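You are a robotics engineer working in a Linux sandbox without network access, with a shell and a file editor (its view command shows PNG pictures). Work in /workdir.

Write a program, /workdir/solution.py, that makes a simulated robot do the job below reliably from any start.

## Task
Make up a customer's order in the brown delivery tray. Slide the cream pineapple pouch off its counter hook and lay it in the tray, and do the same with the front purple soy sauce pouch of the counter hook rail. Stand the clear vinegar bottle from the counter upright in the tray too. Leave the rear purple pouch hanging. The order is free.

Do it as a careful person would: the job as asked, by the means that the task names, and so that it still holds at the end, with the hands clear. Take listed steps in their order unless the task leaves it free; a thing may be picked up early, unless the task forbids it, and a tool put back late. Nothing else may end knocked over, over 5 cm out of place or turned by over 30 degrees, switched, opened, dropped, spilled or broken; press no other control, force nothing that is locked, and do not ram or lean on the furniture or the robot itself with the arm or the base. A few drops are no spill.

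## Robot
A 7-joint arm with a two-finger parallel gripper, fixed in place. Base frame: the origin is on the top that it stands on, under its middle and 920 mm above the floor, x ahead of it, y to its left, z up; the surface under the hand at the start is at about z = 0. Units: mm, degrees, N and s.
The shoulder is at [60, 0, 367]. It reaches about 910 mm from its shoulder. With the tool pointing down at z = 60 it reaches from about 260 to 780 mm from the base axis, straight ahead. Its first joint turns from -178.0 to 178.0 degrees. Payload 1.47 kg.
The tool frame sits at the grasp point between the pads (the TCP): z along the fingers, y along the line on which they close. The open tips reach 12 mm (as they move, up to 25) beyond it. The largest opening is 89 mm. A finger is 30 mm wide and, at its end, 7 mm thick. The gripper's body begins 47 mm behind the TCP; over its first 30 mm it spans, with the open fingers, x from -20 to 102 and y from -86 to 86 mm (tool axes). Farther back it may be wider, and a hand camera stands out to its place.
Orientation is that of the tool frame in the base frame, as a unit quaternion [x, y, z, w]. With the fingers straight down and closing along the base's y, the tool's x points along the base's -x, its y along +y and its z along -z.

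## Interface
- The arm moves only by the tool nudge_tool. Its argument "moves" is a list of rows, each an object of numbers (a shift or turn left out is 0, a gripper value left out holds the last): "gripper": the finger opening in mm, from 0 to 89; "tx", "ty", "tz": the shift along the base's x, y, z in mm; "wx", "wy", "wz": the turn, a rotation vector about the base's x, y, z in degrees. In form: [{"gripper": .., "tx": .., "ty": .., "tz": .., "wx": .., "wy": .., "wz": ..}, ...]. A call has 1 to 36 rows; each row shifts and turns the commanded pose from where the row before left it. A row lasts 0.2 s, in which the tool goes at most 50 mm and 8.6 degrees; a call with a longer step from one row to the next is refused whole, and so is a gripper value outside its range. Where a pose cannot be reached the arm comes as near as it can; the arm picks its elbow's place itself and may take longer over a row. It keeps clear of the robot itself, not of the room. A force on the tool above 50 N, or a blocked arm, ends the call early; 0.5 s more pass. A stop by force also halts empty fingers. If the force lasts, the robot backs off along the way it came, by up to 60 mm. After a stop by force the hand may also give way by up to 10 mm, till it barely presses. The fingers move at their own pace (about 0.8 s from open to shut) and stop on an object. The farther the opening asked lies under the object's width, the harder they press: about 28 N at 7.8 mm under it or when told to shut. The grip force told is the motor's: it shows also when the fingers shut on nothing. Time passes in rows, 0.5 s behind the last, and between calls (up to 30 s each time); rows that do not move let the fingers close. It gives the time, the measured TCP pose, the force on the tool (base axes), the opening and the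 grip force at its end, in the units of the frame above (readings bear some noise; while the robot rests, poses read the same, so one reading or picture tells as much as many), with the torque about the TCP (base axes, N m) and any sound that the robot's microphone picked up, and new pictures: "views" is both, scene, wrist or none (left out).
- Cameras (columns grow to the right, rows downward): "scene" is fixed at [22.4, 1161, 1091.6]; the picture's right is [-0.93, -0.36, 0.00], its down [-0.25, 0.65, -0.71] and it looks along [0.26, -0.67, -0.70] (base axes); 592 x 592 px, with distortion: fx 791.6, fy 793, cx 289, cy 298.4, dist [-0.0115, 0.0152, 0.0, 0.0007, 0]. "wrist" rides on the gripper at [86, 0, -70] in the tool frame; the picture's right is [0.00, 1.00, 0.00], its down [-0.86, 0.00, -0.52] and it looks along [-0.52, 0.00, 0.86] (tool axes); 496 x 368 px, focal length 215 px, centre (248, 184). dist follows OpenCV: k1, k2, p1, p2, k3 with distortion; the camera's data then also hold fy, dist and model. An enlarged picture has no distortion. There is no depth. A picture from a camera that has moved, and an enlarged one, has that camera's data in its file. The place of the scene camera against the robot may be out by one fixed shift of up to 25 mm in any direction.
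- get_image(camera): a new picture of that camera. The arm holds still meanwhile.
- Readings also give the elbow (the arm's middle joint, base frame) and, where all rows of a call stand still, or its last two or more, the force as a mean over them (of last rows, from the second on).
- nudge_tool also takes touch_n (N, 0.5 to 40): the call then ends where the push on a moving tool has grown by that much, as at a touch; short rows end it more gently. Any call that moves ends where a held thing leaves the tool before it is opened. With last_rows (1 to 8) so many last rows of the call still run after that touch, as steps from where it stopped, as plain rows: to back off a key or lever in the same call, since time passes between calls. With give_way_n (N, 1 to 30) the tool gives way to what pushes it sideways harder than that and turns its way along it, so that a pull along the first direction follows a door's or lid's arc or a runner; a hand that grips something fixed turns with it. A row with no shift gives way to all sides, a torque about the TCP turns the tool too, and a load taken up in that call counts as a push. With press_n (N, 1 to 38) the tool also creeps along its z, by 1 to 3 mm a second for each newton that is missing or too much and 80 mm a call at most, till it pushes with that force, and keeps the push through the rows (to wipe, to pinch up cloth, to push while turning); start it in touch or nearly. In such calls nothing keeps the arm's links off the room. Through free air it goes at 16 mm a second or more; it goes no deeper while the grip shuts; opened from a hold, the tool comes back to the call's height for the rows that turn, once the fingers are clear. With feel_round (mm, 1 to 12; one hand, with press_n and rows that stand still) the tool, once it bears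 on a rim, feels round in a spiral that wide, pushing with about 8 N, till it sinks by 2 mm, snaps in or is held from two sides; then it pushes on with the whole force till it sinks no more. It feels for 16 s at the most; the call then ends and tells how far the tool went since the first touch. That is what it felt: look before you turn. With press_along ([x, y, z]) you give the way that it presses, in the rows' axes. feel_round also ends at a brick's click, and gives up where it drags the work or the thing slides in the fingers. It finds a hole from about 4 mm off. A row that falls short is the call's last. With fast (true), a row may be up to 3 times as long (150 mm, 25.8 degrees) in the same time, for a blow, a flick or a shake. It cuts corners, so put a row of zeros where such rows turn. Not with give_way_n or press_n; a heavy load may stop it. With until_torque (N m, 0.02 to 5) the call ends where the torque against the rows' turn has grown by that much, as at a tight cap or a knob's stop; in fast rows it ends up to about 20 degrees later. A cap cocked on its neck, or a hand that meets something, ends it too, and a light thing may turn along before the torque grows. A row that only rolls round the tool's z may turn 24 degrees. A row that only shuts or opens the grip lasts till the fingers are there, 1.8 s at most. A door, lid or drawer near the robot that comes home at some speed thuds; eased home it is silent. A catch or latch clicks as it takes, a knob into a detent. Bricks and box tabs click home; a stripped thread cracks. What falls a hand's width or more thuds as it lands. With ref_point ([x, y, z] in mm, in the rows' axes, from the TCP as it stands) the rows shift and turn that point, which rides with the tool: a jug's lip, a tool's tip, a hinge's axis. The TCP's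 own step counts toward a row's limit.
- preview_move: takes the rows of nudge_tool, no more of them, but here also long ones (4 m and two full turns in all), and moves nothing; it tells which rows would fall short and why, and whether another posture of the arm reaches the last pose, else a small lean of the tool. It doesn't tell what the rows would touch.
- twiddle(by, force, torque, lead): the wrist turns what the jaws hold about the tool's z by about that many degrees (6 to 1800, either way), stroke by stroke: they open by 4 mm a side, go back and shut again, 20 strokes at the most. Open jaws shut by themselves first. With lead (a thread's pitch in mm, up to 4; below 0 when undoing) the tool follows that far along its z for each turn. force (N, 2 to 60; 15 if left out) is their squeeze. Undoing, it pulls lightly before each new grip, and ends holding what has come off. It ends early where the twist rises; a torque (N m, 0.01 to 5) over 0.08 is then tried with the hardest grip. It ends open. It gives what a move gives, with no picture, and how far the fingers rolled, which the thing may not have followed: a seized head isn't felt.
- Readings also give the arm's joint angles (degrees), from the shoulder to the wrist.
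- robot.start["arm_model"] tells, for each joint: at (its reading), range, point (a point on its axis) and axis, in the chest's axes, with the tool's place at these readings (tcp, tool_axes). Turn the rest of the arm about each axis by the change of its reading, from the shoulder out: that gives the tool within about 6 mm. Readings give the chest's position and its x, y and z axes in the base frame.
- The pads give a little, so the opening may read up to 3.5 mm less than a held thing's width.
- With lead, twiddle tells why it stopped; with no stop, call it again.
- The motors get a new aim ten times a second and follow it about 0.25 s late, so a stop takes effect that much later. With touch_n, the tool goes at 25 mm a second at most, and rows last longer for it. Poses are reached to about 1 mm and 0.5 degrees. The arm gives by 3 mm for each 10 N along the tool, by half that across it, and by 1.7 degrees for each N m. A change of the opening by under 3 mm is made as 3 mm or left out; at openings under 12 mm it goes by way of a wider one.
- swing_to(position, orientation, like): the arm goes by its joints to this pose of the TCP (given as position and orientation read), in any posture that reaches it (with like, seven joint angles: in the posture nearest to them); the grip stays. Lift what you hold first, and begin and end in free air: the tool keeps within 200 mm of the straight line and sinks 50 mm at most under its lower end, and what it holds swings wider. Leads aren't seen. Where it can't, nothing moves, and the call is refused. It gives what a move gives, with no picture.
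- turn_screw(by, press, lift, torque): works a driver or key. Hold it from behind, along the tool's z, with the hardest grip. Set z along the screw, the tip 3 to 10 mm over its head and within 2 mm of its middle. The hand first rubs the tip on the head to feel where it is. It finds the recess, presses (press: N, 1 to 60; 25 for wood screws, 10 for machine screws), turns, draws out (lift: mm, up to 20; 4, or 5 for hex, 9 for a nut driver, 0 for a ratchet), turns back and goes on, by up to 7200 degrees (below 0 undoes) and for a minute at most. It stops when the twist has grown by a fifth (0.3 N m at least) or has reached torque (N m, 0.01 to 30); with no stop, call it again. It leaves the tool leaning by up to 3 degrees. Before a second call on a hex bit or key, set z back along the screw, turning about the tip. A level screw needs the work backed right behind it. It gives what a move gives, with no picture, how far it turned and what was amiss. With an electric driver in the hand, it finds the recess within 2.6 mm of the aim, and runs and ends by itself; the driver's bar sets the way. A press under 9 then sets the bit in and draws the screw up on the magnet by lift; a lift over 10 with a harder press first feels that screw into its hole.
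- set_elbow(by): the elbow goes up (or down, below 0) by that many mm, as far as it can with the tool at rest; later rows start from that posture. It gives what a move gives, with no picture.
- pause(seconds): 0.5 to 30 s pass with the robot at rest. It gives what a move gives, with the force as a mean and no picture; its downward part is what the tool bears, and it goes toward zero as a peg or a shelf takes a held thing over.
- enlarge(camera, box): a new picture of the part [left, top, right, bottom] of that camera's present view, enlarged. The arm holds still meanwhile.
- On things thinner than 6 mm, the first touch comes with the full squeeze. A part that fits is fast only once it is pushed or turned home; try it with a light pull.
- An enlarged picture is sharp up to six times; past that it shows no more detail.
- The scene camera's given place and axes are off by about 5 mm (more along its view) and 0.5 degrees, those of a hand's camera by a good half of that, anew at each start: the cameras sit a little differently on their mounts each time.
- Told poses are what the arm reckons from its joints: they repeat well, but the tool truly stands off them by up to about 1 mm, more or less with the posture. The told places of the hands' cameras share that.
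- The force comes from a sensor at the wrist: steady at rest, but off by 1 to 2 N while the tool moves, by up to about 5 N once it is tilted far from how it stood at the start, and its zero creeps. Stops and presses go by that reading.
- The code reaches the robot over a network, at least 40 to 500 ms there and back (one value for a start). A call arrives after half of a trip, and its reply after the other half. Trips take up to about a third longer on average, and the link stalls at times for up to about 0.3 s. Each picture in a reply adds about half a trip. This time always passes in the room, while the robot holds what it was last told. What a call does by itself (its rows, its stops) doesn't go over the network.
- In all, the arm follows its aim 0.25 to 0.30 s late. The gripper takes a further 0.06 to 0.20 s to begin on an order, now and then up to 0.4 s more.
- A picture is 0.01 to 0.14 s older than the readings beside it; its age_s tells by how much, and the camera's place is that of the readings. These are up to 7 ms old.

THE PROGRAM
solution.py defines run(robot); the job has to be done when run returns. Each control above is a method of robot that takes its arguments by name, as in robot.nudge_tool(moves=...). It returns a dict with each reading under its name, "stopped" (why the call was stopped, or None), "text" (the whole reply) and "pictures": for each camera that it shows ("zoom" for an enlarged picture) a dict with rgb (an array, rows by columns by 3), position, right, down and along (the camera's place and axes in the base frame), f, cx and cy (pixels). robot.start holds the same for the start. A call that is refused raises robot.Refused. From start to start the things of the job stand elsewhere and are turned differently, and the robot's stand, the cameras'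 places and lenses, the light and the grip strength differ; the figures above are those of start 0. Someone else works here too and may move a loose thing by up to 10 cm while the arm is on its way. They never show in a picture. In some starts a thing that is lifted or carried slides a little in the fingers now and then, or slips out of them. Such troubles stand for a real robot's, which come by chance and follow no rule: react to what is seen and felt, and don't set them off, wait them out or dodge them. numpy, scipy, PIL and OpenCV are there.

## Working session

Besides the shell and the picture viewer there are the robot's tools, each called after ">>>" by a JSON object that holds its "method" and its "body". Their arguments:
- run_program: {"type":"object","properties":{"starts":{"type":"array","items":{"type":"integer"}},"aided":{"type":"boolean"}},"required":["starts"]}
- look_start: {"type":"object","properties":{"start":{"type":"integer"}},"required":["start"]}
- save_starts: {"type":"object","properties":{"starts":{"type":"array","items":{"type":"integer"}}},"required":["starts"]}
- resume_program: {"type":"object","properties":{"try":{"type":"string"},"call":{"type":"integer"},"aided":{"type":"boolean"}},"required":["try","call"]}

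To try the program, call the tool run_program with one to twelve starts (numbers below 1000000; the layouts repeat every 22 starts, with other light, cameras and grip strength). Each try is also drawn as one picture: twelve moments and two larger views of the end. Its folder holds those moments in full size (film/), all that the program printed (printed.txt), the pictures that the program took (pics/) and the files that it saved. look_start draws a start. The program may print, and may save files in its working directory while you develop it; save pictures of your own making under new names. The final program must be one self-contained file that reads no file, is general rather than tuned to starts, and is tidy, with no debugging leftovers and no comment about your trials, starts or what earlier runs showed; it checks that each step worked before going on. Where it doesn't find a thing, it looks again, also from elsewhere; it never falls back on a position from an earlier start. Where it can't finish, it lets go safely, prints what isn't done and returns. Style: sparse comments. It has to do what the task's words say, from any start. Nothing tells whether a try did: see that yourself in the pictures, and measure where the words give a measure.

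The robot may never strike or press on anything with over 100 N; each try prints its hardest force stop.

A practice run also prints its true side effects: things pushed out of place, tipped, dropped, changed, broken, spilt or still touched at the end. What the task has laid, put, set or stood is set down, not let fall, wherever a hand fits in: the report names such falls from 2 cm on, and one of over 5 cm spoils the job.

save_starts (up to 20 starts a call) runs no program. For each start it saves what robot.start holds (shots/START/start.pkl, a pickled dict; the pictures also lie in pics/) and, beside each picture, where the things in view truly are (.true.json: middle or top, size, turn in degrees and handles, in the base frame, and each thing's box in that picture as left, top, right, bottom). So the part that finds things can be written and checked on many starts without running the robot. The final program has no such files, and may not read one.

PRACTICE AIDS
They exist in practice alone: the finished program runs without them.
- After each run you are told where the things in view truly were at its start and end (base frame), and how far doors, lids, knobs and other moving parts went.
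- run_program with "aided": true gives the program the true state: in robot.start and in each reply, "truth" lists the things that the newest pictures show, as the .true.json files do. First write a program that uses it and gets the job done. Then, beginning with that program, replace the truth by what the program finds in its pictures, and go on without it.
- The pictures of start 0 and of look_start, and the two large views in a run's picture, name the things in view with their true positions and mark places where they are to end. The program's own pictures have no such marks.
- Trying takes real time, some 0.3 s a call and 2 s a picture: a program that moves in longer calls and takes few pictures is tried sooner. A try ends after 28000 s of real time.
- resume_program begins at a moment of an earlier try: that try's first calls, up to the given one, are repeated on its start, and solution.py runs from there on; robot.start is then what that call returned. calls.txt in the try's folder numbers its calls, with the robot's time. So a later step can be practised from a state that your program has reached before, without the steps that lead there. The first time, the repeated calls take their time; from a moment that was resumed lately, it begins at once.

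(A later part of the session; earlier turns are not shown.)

View /workdir/tmp/scene_a.png

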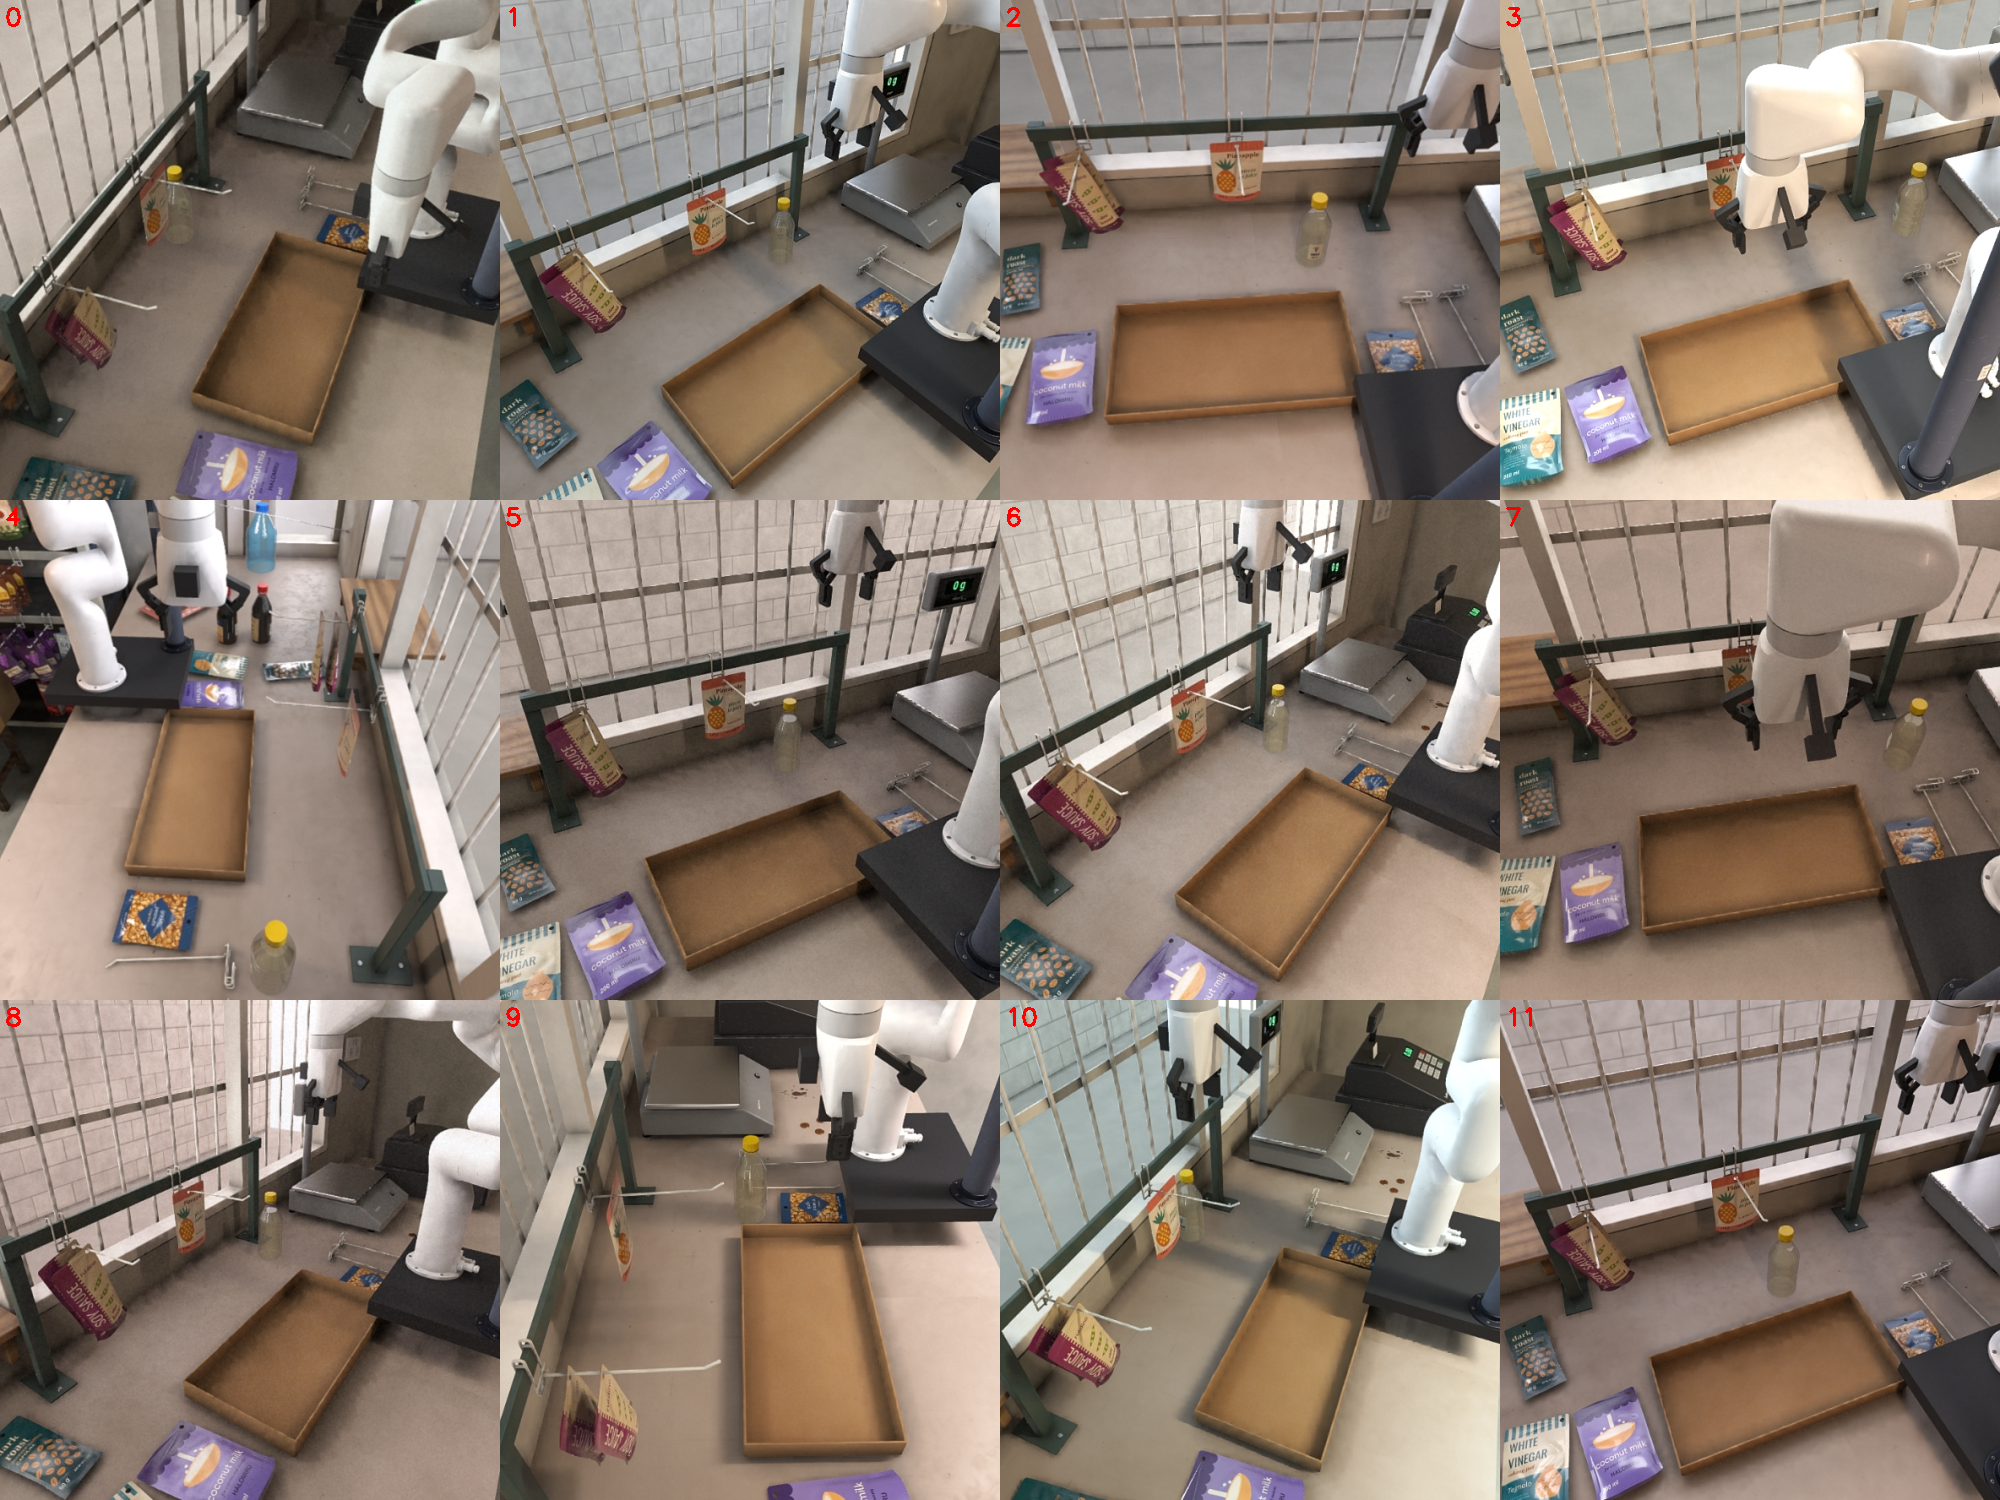

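View /workdir/tmp/scene_b.png

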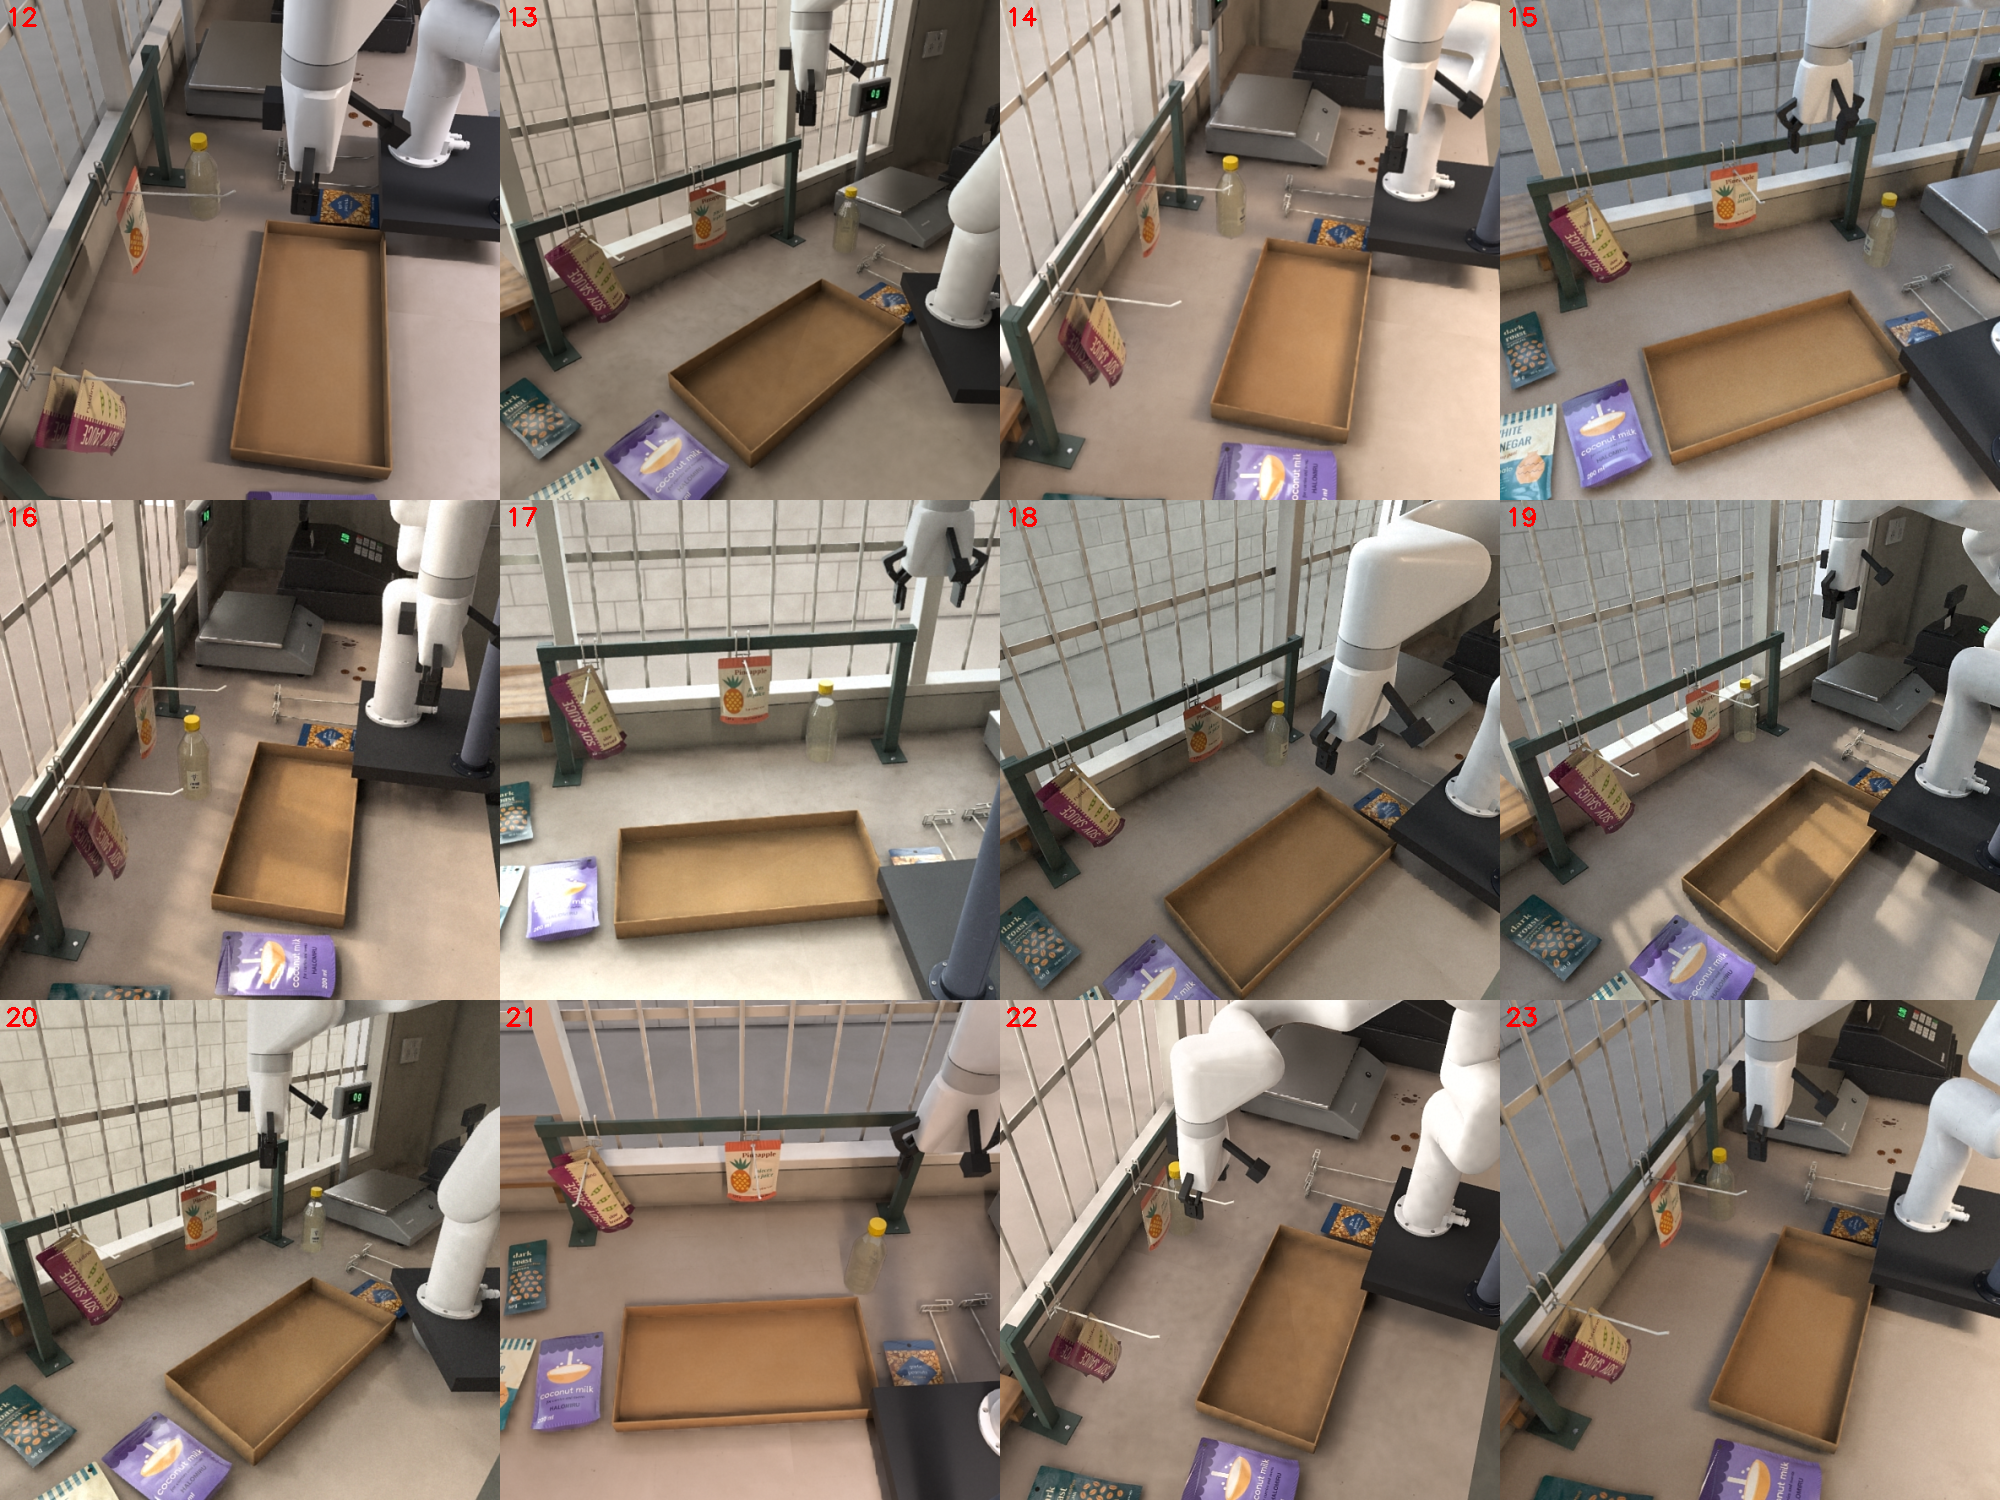

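View /workdir/tmp/wrist_a.png

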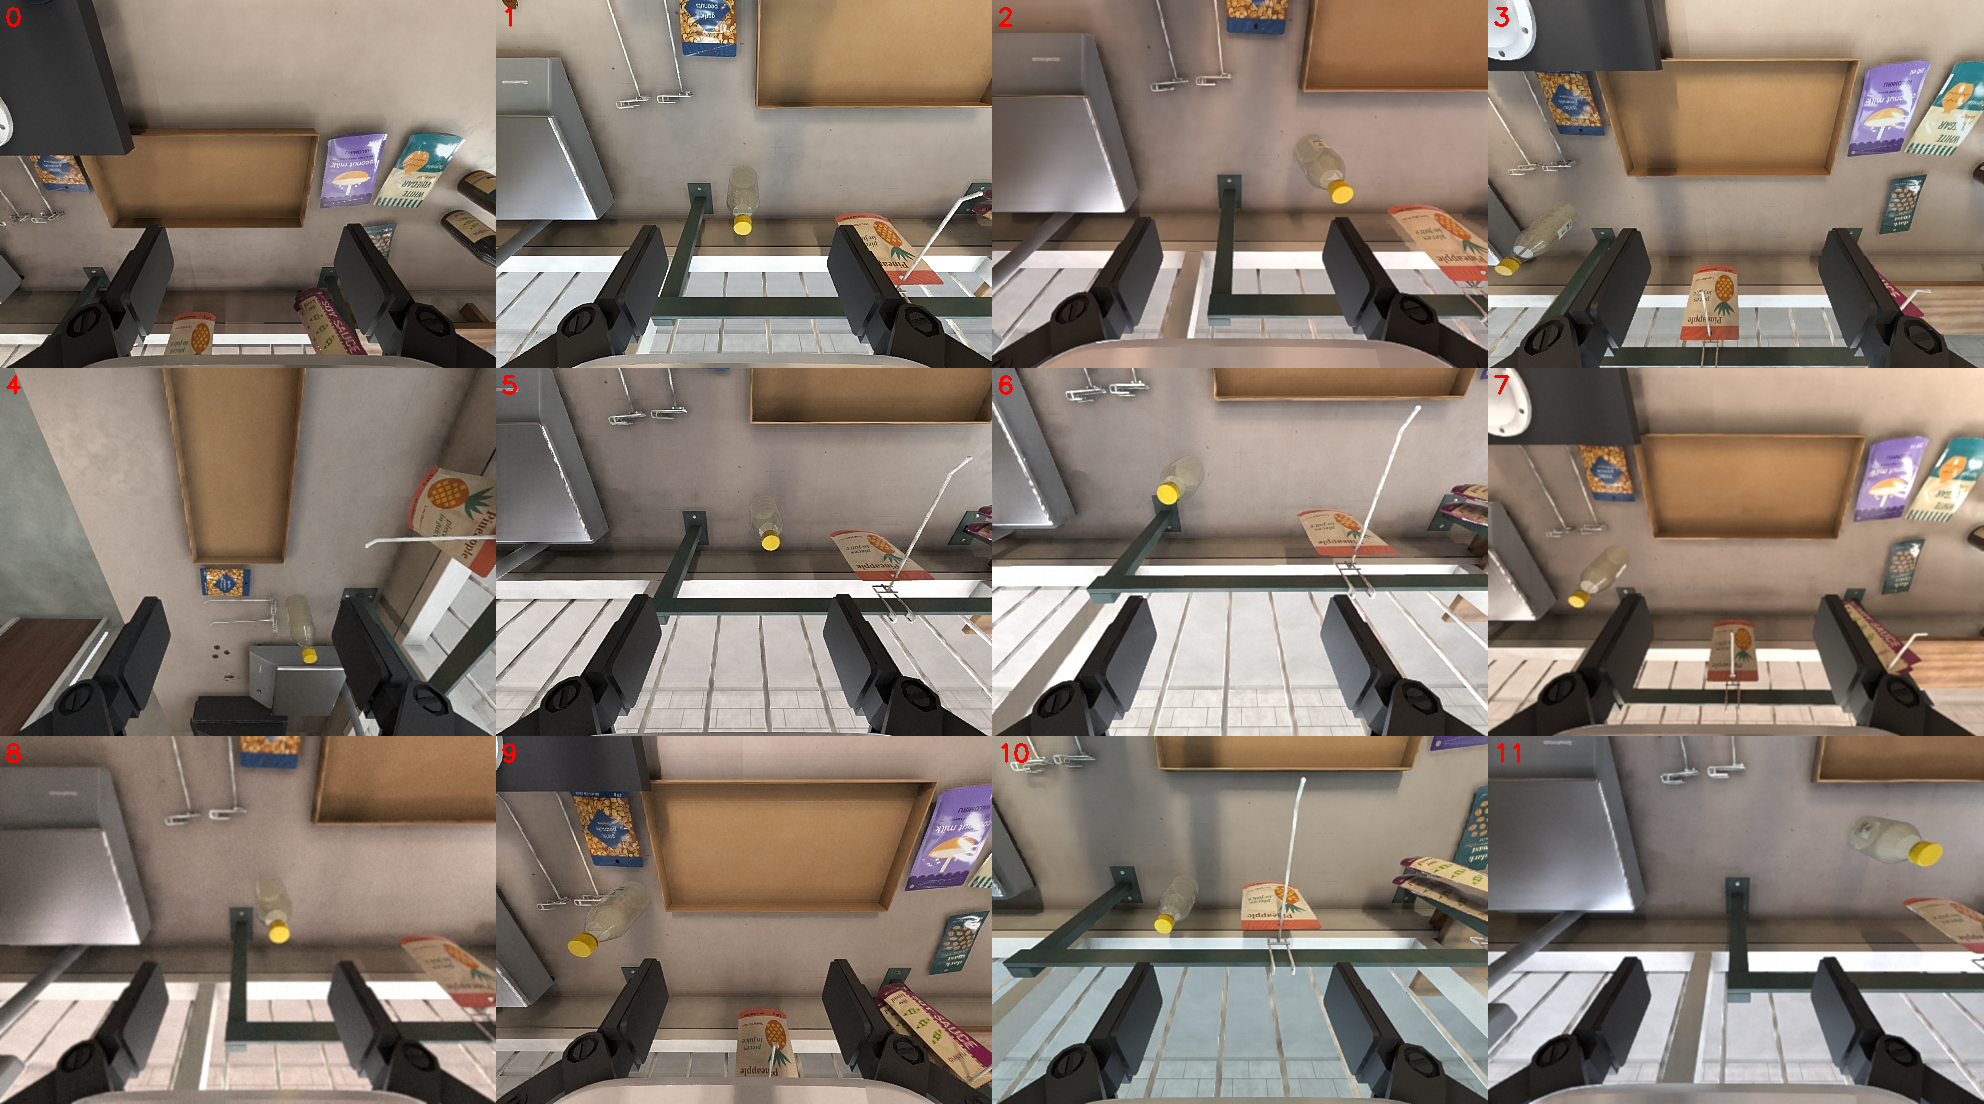

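>>> {"method": "look_start", "body": {"start": 4}}

```text
time: 0.0
position: [340.2, 315.7, 425.7]
orientation: [0.0, 1.0, 0.0, 0.0]
ft_force: [0.0, 0.0, 0.0]
moment: [0.0, 0.0, 0.0]
grip_width: 88.7
grip_force: 0.0
joint angles: [37.6, -11.3, 9.7, 112.6, 1.9, 78.6, -133.3]
elbow: [49.0, 3.0, 664.1]
chest position: [-0.1, -0.2, 366.9]
chest axes: [[1.0, 0.0004, 0.0], [-0.0004, 1.0, 0.0], [0.0, 0.0, 1.0]]
pictures: runs/003_start4/pics/000_scene.png, runs/003_start4/pics/000_wrist.png
```

>>> {"method": "look_start", "body": {"start": 13}}

```text
time: 0.0
position: [386.2, -158.1, 457.9]
orientation: [0.0, 1.0, 0.0, 0.0]
ft_force: [0.0, 0.0, 0.0]
moment: [0.0, 0.0, 0.0]
grip_width: 88.8
grip_force: 0.1
joint angles: [-38.5, -22.6, 9.9, 117.3, 3.8, 85.0, 150.3]
elbow: [14.9, 46.9, 656.9]
chest position: [-0.2, 0.1, 367.0]
chest axes: [[1.0, 0.0, 0.0], [0.0, 1.0, 0.0], [0.0, 0.0, 1.0]]
pictures: runs/004_start13/pics/000_scene.png, runs/004_start13/pics/000_wrist.png
```

View /workdir/runs/003_start4/pics/000_scene.png

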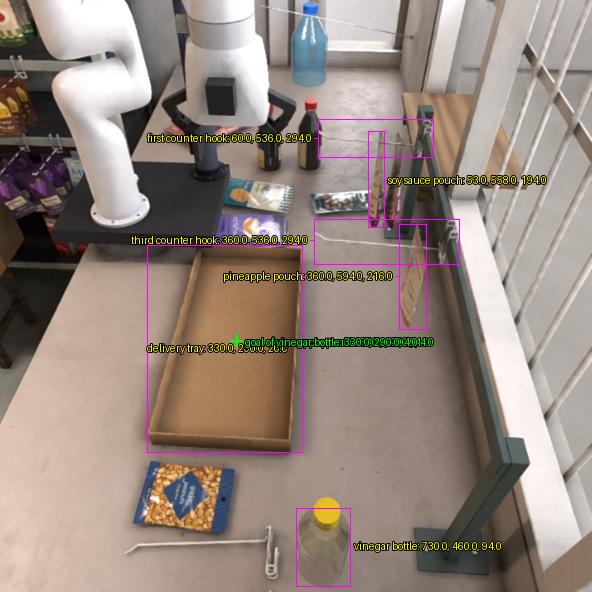

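View /workdir/runs/004_start13/pics/000_scene.png

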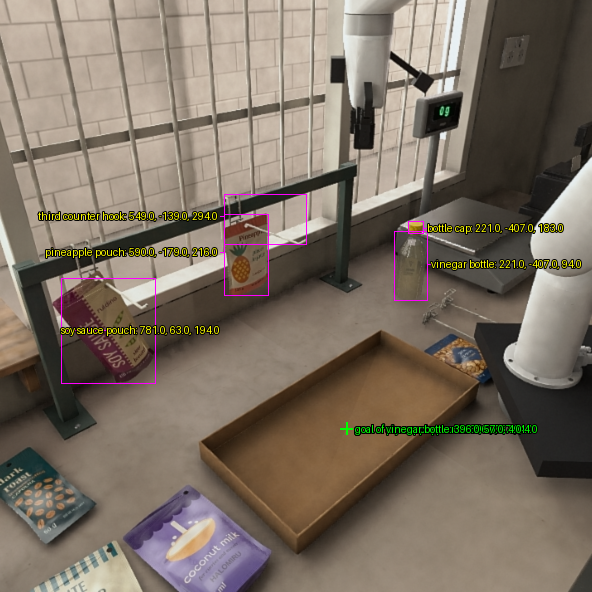

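```bash
cd /workdir && cat > tmp/lib0.py <<'E'
import numpy as np, cv2, pickle
from scipy.spatial.transform import Rotation as Rot
def unit(v):
    v=np.asarray(v,float); return v/np.linalg.norm(v)
def frame(z,x):
    z=unit(z); x=np.asarray(x,float); x=unit(x-z*(x@z)); return np.column_stack([x,np.cross(z,x),z])
def framey(z,y):
    z=unit(z); y=np.asarray(y,float); y=unit(y-z*(y@z)); return np.column_stack([np.cross(y,z),y,z])
class Arm:
    def __init__(s,robot):
        s.r=robot; s.last=robot.start; s.log=[]
    @property
    def p(s): return np.array(s.last['position'])
    @property
    def R(s): return Rot.from_quat(s.last['orientation']).as_matrix()
    def move(s,p=None,R=None,grip=None,step=40,turn=8,**kw):
        p=s.p if p is None else np.array(p,float); R=s.R if R is None else R
        d=p-s.p; w=np.degrees(Rot.from_matrix(R@s.R.T).as_rotvec())
        n=max(1,int(np.ceil(max(np.linalg.norm(d)/step,np.linalg.norm(w)/turn))))
        row=dict(zip(('tx','ty','tz','wx','wy','wz'),map(float,np.r_[d,w]/n)))
        if grip is not None: row['gripper']=grip
        while n>0:
            k=min(n,36); n-=k
            s.last=s.r.nudge_tool(moves=[row]*k,**kw)
            if s.last['stopped']: print('STOP',s.last['stopped']); break
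        print('at',s.last['position'],'want',np.round(p,1),'rot err',round(np.degrees(Rot.from_matrix(R@s.R.T).magnitude()),2),'F',s.last['ft_force'],'w',s.last['grip_width'],s.last['grip_force'],'q',s.last['joint angles'])
        return s.last
    def zoom(s,cam,box):
        r=s.r.enlarge(camera=cam,box=[float(b) for b in box]); return r['pictures']['zoom']
def proj(c,P):
    d=np.asarray(P,float)-c['position']; z=d@c['along']
    return np.stack([c['cx']+c['f']*(d@c['right'])/z,c['cy']+c.get('fy',c['f'])*(d@c['down'])/z],-1)
def around(c,P,r):
    u=proj(c,P); h=c['f']*r/((np.asarray(P)-c['position'])@c['along'])
    H,W=c['rgb'].shape[:2]
    return [max(0,u[0]-h),max(0,u[1]-h),min(W,u[0]+h),min(H,u[1]+h)]
E
cat tmp/lib0.py > solution.py && cat >> solution.py <<'E'
def run(robot):
    a=Arm(robot); sc=robot.start['pictures']['scene']
    print([m for m in dir(robot) if not m.startswith('_')])
    for P,r in (((490,690,240),150),((490,390,240),150)):
        z=a.zoom('scene',around(sc,P,r)); print({k:(v if k!='rgb' else v.shape) for k,v in z.items()})
    a.move([330,430,430]); 
    R=frame([0,0.7,-0.7],[0,-1,-1])
    r=a.move([420,560,330],frame([0.3,0.6,-0.7],[0.0,-1,-1]),views='both'); print(r['text'])
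    w=r['pictures']['wrist']
    z=a.zoom('wrist',around(w,(500,690,240),140)); print({k:(v if k!='rgb' else v.shape) for k,v in z.items()})
    a.zoom('scene',around(sc,a.p+[0,-30,50],150))
    a.move(grip=30,views='both')
    a.zoom('scene',around(sc,a.p+[0,-30,50],150))
    a.move(grip=0,views='both')
    a.zoom('scene',around(sc,a.p+[0,-30,50],150))
E
```

```text
(no output)
```

>>> {"method": "run_program", "body": {"starts": [9], "aided": true}}

```text
start 9: the program ran to its end; ended at 9 s after 10 calls; force stops 0; side effects: none; picture: runs/005_start9/film.png
truly, at the start (base frame, mm): soy sauce pouch middle [508.0, 697.0, 194.0], turned -89.0 degrees; delivery tray top [240.0, 420.0, 4.0], turned 0.0 degrees; pineapple pouch middle [544.0, 390.0, 216.0], turned -89.0 degrees; vinegar bottle middle [336.0, 111.0, 94.0], turned -84.0 degrees; bottle cap middle [336.0, 111.0, 183.0], turned -84.0 degrees; third counter hook middle [486.0, 390.0, 294.0], turned -90.0 degrees; delivery tray middle [240.0, 420.0, 20.0], turned 0.0 degrees; peanut bag middle [199.0, 100.0, 10.0], turned -92.0 degrees
truly, at the end (base frame, mm): soy sauce pouch middle [508.0, 697.0, 194.0], turned -89.0 degrees; delivery tray top [240.0, 420.0, 4.0], turned 0.0 degrees; pineapple pouch middle [544.0, 390.0, 216.0], turned -89.0 degrees; vinegar bottle middle [336.0, 111.0, 94.0], turned -84.0 degrees; first counter hook middle [486.0, 690.0, 294.0], turned -90.0 degrees; third counter hook middle [486.0, 390.0, 294.0], turned -90.0 degrees; soy sauce pouch middle [543.0, 697.0, 192.0], turned -88.0 degrees; delivery tray middle [240.0, 420.0, 20.0], turned 0.0 degrees; coconut milk pouch middle [225.0, 750.0, 9.0], turned -84.0 degrees
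['Refused', 'start']
{'position': array([ 361.6, 1024.5,  808.7]), 'right': array([-0.9998,  0.0176,  0.    ]), 'down': array([ 0.0124,  0.7039, -0.7102]), 'along': array([-0.0125, -0.7101, -0.704 ]), 'f': 1266.9, 'cx': 560.6, 'cy': 1.3, 'age_s': 0.063, 'rgb': (592, 592, 3)}
{'position': array([ 361.6, 1024.5,  808.7]), 'right': array([-0.9998,  0.0176,  0.    ]), 'down': array([ 0.0124,  0.7039, -0.7102]), 'along': array([-0.0125, -0.7101, -0.704 ]), 'f': 1671.6, 'cx': 571.2, 'cy': 377.1, 'age_s': 0.073, 'rgb': (592, 592, 3)}
at [331.0, 430.3, 430.2] want [330. 430. 430.] rot err 0.16 F [0.3, 0.4, -0.1] w 88.8 0.0 q [54.4, 6.0, 3.7, 92.9, -0.3, 81.3, -121.9]
at [420.0, 559.3, 330.6] want [420. 560. 330.] rot err 0.23 F [1.6, -2.6, -0.6] w 88.8 0.1 q [13.1, 24.2, 43.4, 112.6, -41.5, 8.1, -175.6]
time: 5.0
position: [420.0, 559.3, 330.6]
orientation: [-0.61, 0.7, 0.142, 0.344]
ft_force: [1.6, -2.6, -0.6]
moment: [0.32, 0.14, 0.25]
grip_width: 88.8
grip_force: 0.1
joint angles: [13.1, 24.2, 43.4, 112.6, -41.5, 8.1, -175.6]
elbow: [203.1, 70.0, 619.0]
joints allow a turn about the tool's z of: [360.0, -20.0]
chest position: [-0.1, -0.0, 367.0]
chest axes: [[1.0, 0.0, 0.0], [0.0, 1.0, 0.0], [0.0, 0.0, 1.0]]
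{'position': array([397.1, 452.3, 324.5]), 'right': array([-0.9515,  0.2158, -0.219 ]), 'down': array([-0.1413,  0.3258,  0.9348]), 'along': array([ 0.2732,  0.9205, -0.2796]), 'f': 355.7, 'cx': 283.9, 'cy': 205.1, 'age_s': 0.046, 'rgb': (368, 496, 3)}
at [419.5, 559.5, 330.3] want [420.  559.3 330.6] rot err 0.09 F [1.2, -2.4, -0.4] w 30.5 0.0 q [13.2, 24.2, 43.4, 112.7, -41.4, 8.0, -175.5]
at [419.5, 559.5, 330.2] want [419.5 559.5 330.3] rot err 0.0 F [1.2, -2.4, -0.4] w 0.0 22.5 q [13.2, 24.2, 43.4, 112.7, -41.4, 8.0, -175.5]
```

```bash
cd /workdir && ls runs/005_start9 runs/005_start9/pics && cat runs/005_start9/calls.txt | cut -c1-200; cat > tmp/m.py <<'E'
import sys,cv2,numpy as np
out=sys.argv[1]; cols=int(sys.argv[2]); h=int(sys.argv[3]); fs=sys.argv[4:]
ims=[]
for f in fs:
    im=cv2.imread(f); s=h/im.shape[0]; im=cv2.resize(im,None,fx=s,fy=s,interpolation=cv2.INTER_AREA if s<1 else cv2.INTER_CUBIC)
    im=im[:h]; cv2.putText(im,f.split('/')[-1][:-4],(3,16),0,0.5,(0,0,255),1); ims.append(im)
rows=[np.hstack([cv2.copyMakeBorder(i,0,h-i.shape[0],0,0,0) for i in ims[k:k+cols]]) for k in range(0,len(ims),cols)]
W=max(r.shape[1] for r in rows)
cv2.imwrite(out,np.vstack([cv2.copyMakeBorder(r,0,0,0,W-r.shape[1],0) for r in rows]))
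E
python3 tmp/m.py tmp/v.png 3 592 runs/005_start9/pics/*zoom*.png
```

```text
runs/005_start9:
calls.txt
film
film.png
pics
printed.txt
solution.py

runs/005_start9/pics:
000_scene.json
000_scene.png
000_wrist.json
000_wrist.png
001_zoom.json
001_zoom.png
002_zoom.json
002_zoom.png
004_scene.json
004_scene.png
004_wrist.json
004_wrist.png
005_zoom.json
005_zoom.png
006_zoom.json
006_zoom.png
007_scene.json
007_scene.png
007_wrist.json
007_wrist.png
008_zoom.json
008_zoom.png
009_scene.json
009_scene.png
009_wrist.json
009_wrist.png
010_zoom.json
010_zoom.png
1 0.1 s enlarge
2 0.3 s enlarge
3 1.9 s nudge_tool
4 5.0 s nudge_tool
5 5.3 s enlarge
6 5.5 s enlarge
7 7.1 s nudge_tool
8 7.3 s enlarge
9 8.9 s nudge_tool
10 9.2 s enlarge
```

View /workdir/tmp/v.png

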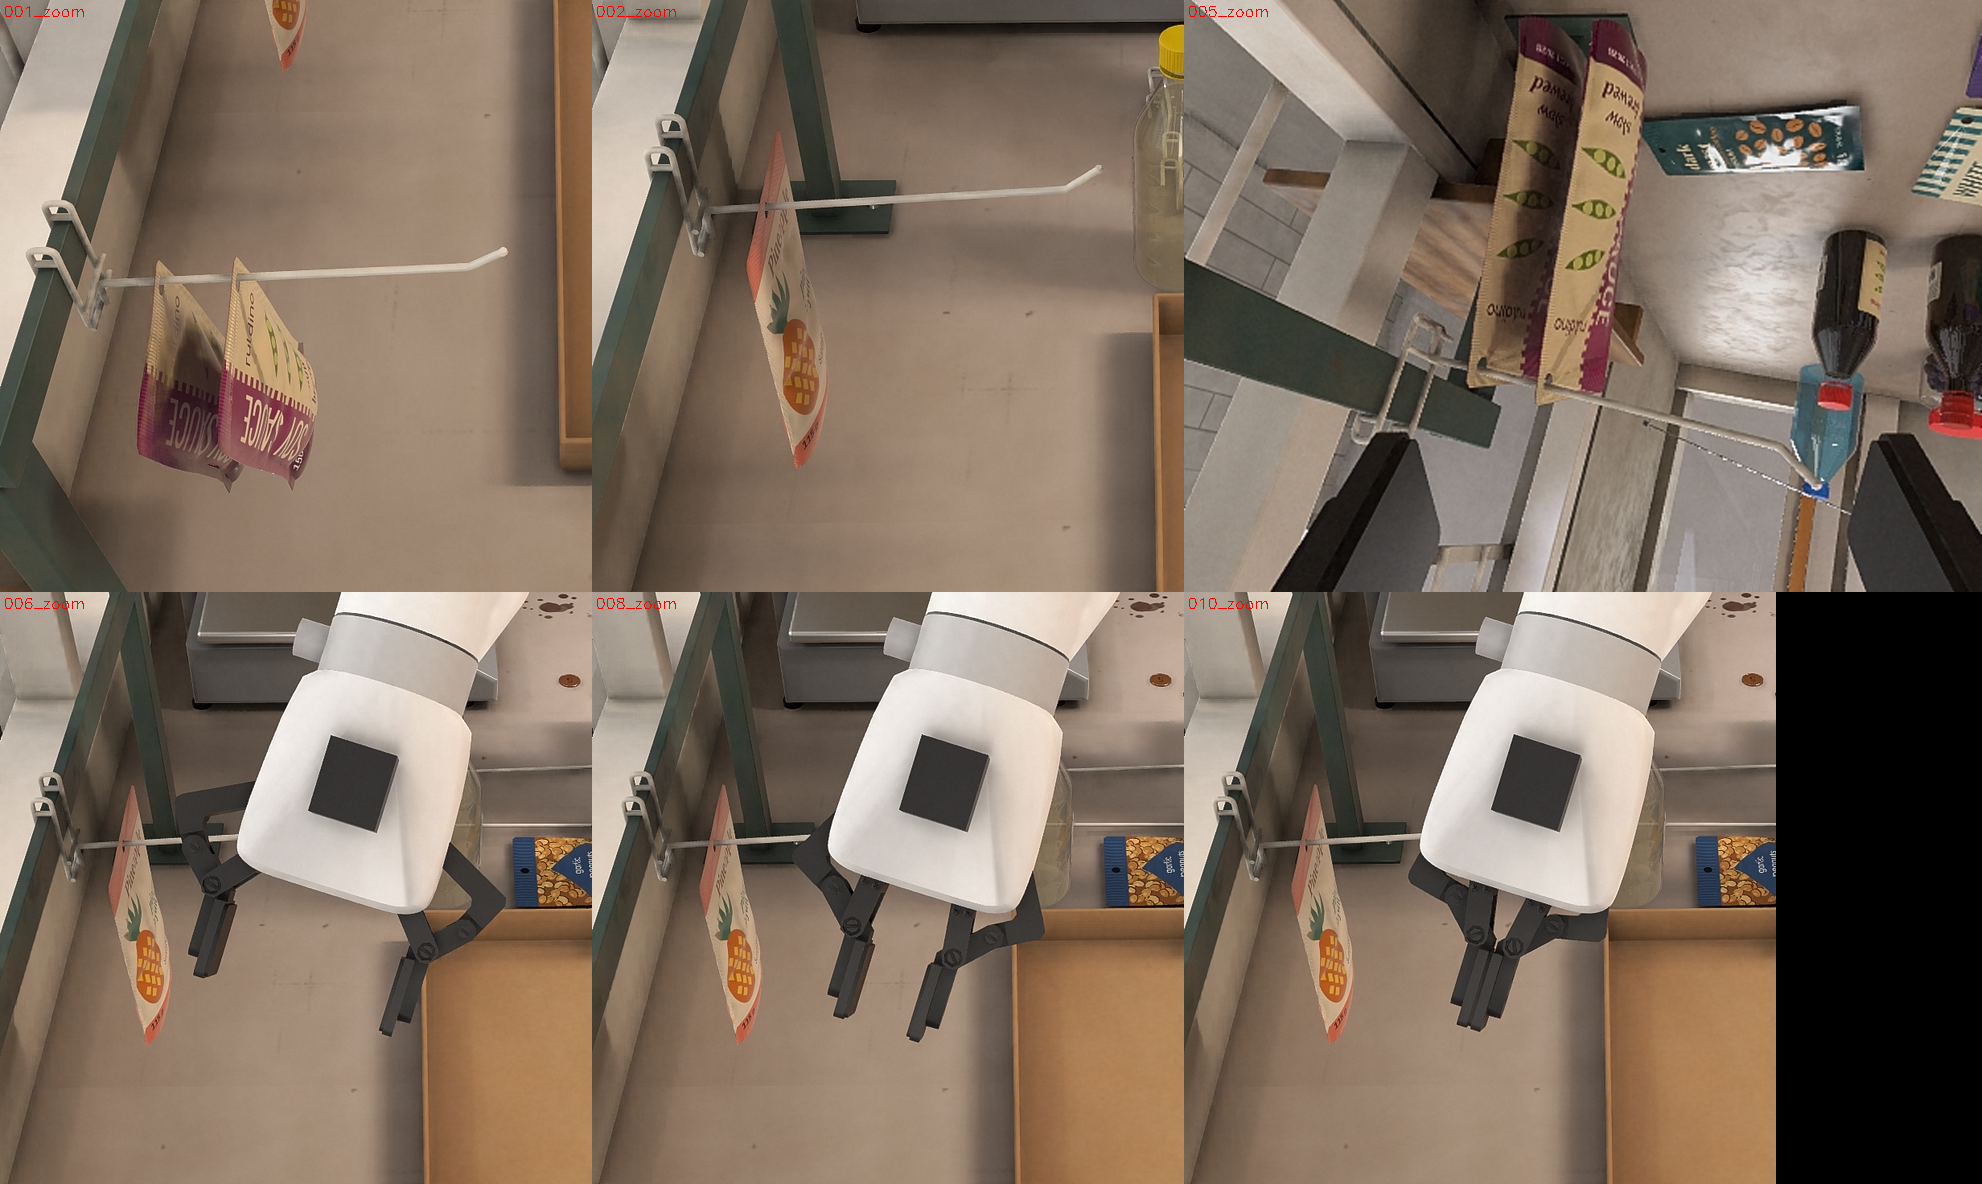

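```bash
cd /workdir && cat >> tmp/lib0.py <<'E'
class Kin:
    def __init__(s,start):
        m=start['arm_model']; o=np.array(start['chest position'])
        s.q0=np.radians(m['at']); s.lim=np.radians(m['range']); s.pt=np.array(m['point'])+o
        s.ax=np.array([unit(a) for a in m['axis']]); s.tcp=np.array(m['tcp'])+o; s.R0=Rot.from_matrix(np.array(m['tool_axes']).T).as_matrix()
    def fk(s,q):
        R=np.eye(3); t=np.zeros(3); P=[];A=[]
        for i in range(7):
            P.append(R@s.pt[i]+t); A.append(R@s.ax[i])
            Ri=cv2.Rodrigues(s.ax[i]*(q[i]-s.q0[i]))[0]
            t=t+R@(s.pt[i]-Ri@s.pt[i]); R=R@Ri
        return R@s.tcp+t,R@s.R0,np.array(P),np.array(A)
    def ik(s,p,R,q,it=60):
        q=np.array(q,float)
        for _ in range(it):
            pp,RR,P,A=s.fk(q)
            e=np.r_[(p-pp)/300,cv2.Rodrigues(R@RR.T)[0].ravel()]
            if np.linalg.norm(e)<1e-3: return q,True
            J=np.vstack([np.cross(A,pp-P).T/300,A.T])
            d=J.T@np.linalg.solve(J@J.T+1e-3*np.eye(6),e)
            q=np.clip(q+d*min(1,0.3/np.abs(d).max()),s.lim[:,0],s.lim[:,1])
        return q,False
def lookat(eye,target,down):
    al=unit(np.asarray(target,float)-eye); d=np.asarray(down,float); d=unit(d-al*(d@al)); r=np.cross(d,al)
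    C=np.column_stack([r,d,al]); Ct=np.column_stack([[0,1,0],[-0.8563,0,-0.5165],[-0.5165,0,0.8563]])
    R=Rot.from_matrix(C@Ct.T).as_matrix()
    return np.asarray(eye,float)-R@np.array([86,0,-70.]),R
E
cat > tmp/k.py <<'E'
exec(open('tmp/lib0.py').read())
np.set_printoptions(precision=1,suppress=True,linewidth=150)
K=Kin(pickle.load(open('shots/9/start.pkl','rb')))
for s in (0,4,13,26):
    d=pickle.load(open(f'shots/{s}/start.pkl','rb'))
    print(K.fk(np.radians(d['joint angles']))[0]-d['position'])
print(K.fk(np.radians([13.1, 24.2, 43.4, 112.6, -41.5, 8.1, -175.6]))[0])
p,R,P,A=K.fk(np.zeros(7)); print(p,R,P,A,sep='\n')
E
python3 tmp/k.py; python3 tmp/m.py tmp/v.png 3 368 runs/005_start9/pics/00[479]_wrist.png
```

```text
[-0.3 -0.   0.3]
[-0.2 -0.3 -0.2]
[-0.6  0.  -0.1]
[-0.7 -0.2  0.5]
[420.4 559.3 330.9]
[ -41.1   -0.  1249.3]
[[-1.  0. -0.]
 [-0. -1. -0.]
 [-0. -0.  1.]]
[[  59.9    0.   367. ]
 [  59.9    0.   367. ]
 [  59.9    0.   660.1]
 [ 112.4   -0.   660.1]
 [  35.     0.  1002.5]
 [  35.     0.  1002.5]
 [ -41.    -0.  1099.5]]
[[ 0.  0.  1.]
 [ 0.  1.  0.]
 [-0. -0.  1.]
 [ 0.  1. -0.]
 [-0.  0.  1.]
 [-0.  1.  0.]
 [-0. -0.  1.]]
```

View /workdir/tmp/v.png

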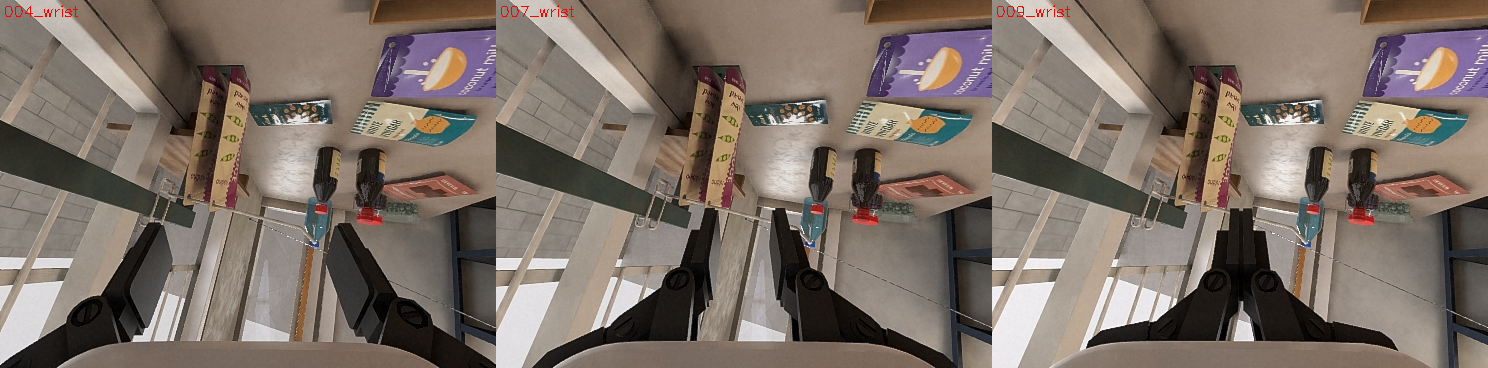

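```bash
cd /workdir && cat tmp/lib0.py > solution.py && cat >> solution.py <<'E'
def run(robot):
    np.set_printoptions(precision=1,suppress=True,linewidth=150)
    a=Arm(robot); sc=robot.start['pictures']['scene']; K=Kin(robot.start)
    def swing(p,R):
        q0=np.radians(a.last['joint angles']); az=np.arctan2(p[1],p[0]-60)
        best=None
        for j7 in (-2,0,2):
            q,ok=K.ik(p,R,np.array([az,0,0,1.9,0,1.0,j7]))
            if ok and (best is None or np.abs(q-q0).sum()<np.abs(best-q0).sum()): best=q
        print('plan',np.degrees(best))
        try:
            a.last=robot.swing_to(position=list(map(float,p)),orientation=list(map(float,Rot.from_matrix(R).as_quat())),like=list(map(float,np.degrees(best))))
            print(a.last['text'].replace('\n',' | '))
        except robot.Refused as e: print('refused',e)
    def shoot(*T):
        w=robot.get_image(camera='wrist')['pictures']['wrist']
        for P,r in T: a.zoom('wrist',around(w,P,r))
    a.move([250,350,450])
    swing(*lookat([330,440,520],[500,440,280],[1,0,0])); shoot(((490,290,280),120),((490,590,280),120))
    a.move(*lookat([300,440,340],[520,440,240],[0,0,1])); shoot(((520,290,240),120),((500,590,220),130))
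    a.move(*lookat([330,440,520],[500,440,280],[1,0,0]))
    a.move(*lookat([300,120,450],[560,120,200],[1,0,0])); shoot(((575,143,110),100),((490,290,280),120),((580,-10,180),180))
    a.move(*lookat([330,300,520],[500,300,280],[1,0,0]))
    swing(*lookat([480,440,480],[480,440,0],[-1,0,0])); shoot(((490,290,280),120),((490,590,280),120))
    a.move(*lookat([480,440,400],[480,590,270],[0,-1,-1])); shoot(((490,590,280),120),((400,590,290),30))
    a.zoom('scene',around(sc,a.p+[0,-30,100],200))
E
```

```text
(no output)
```

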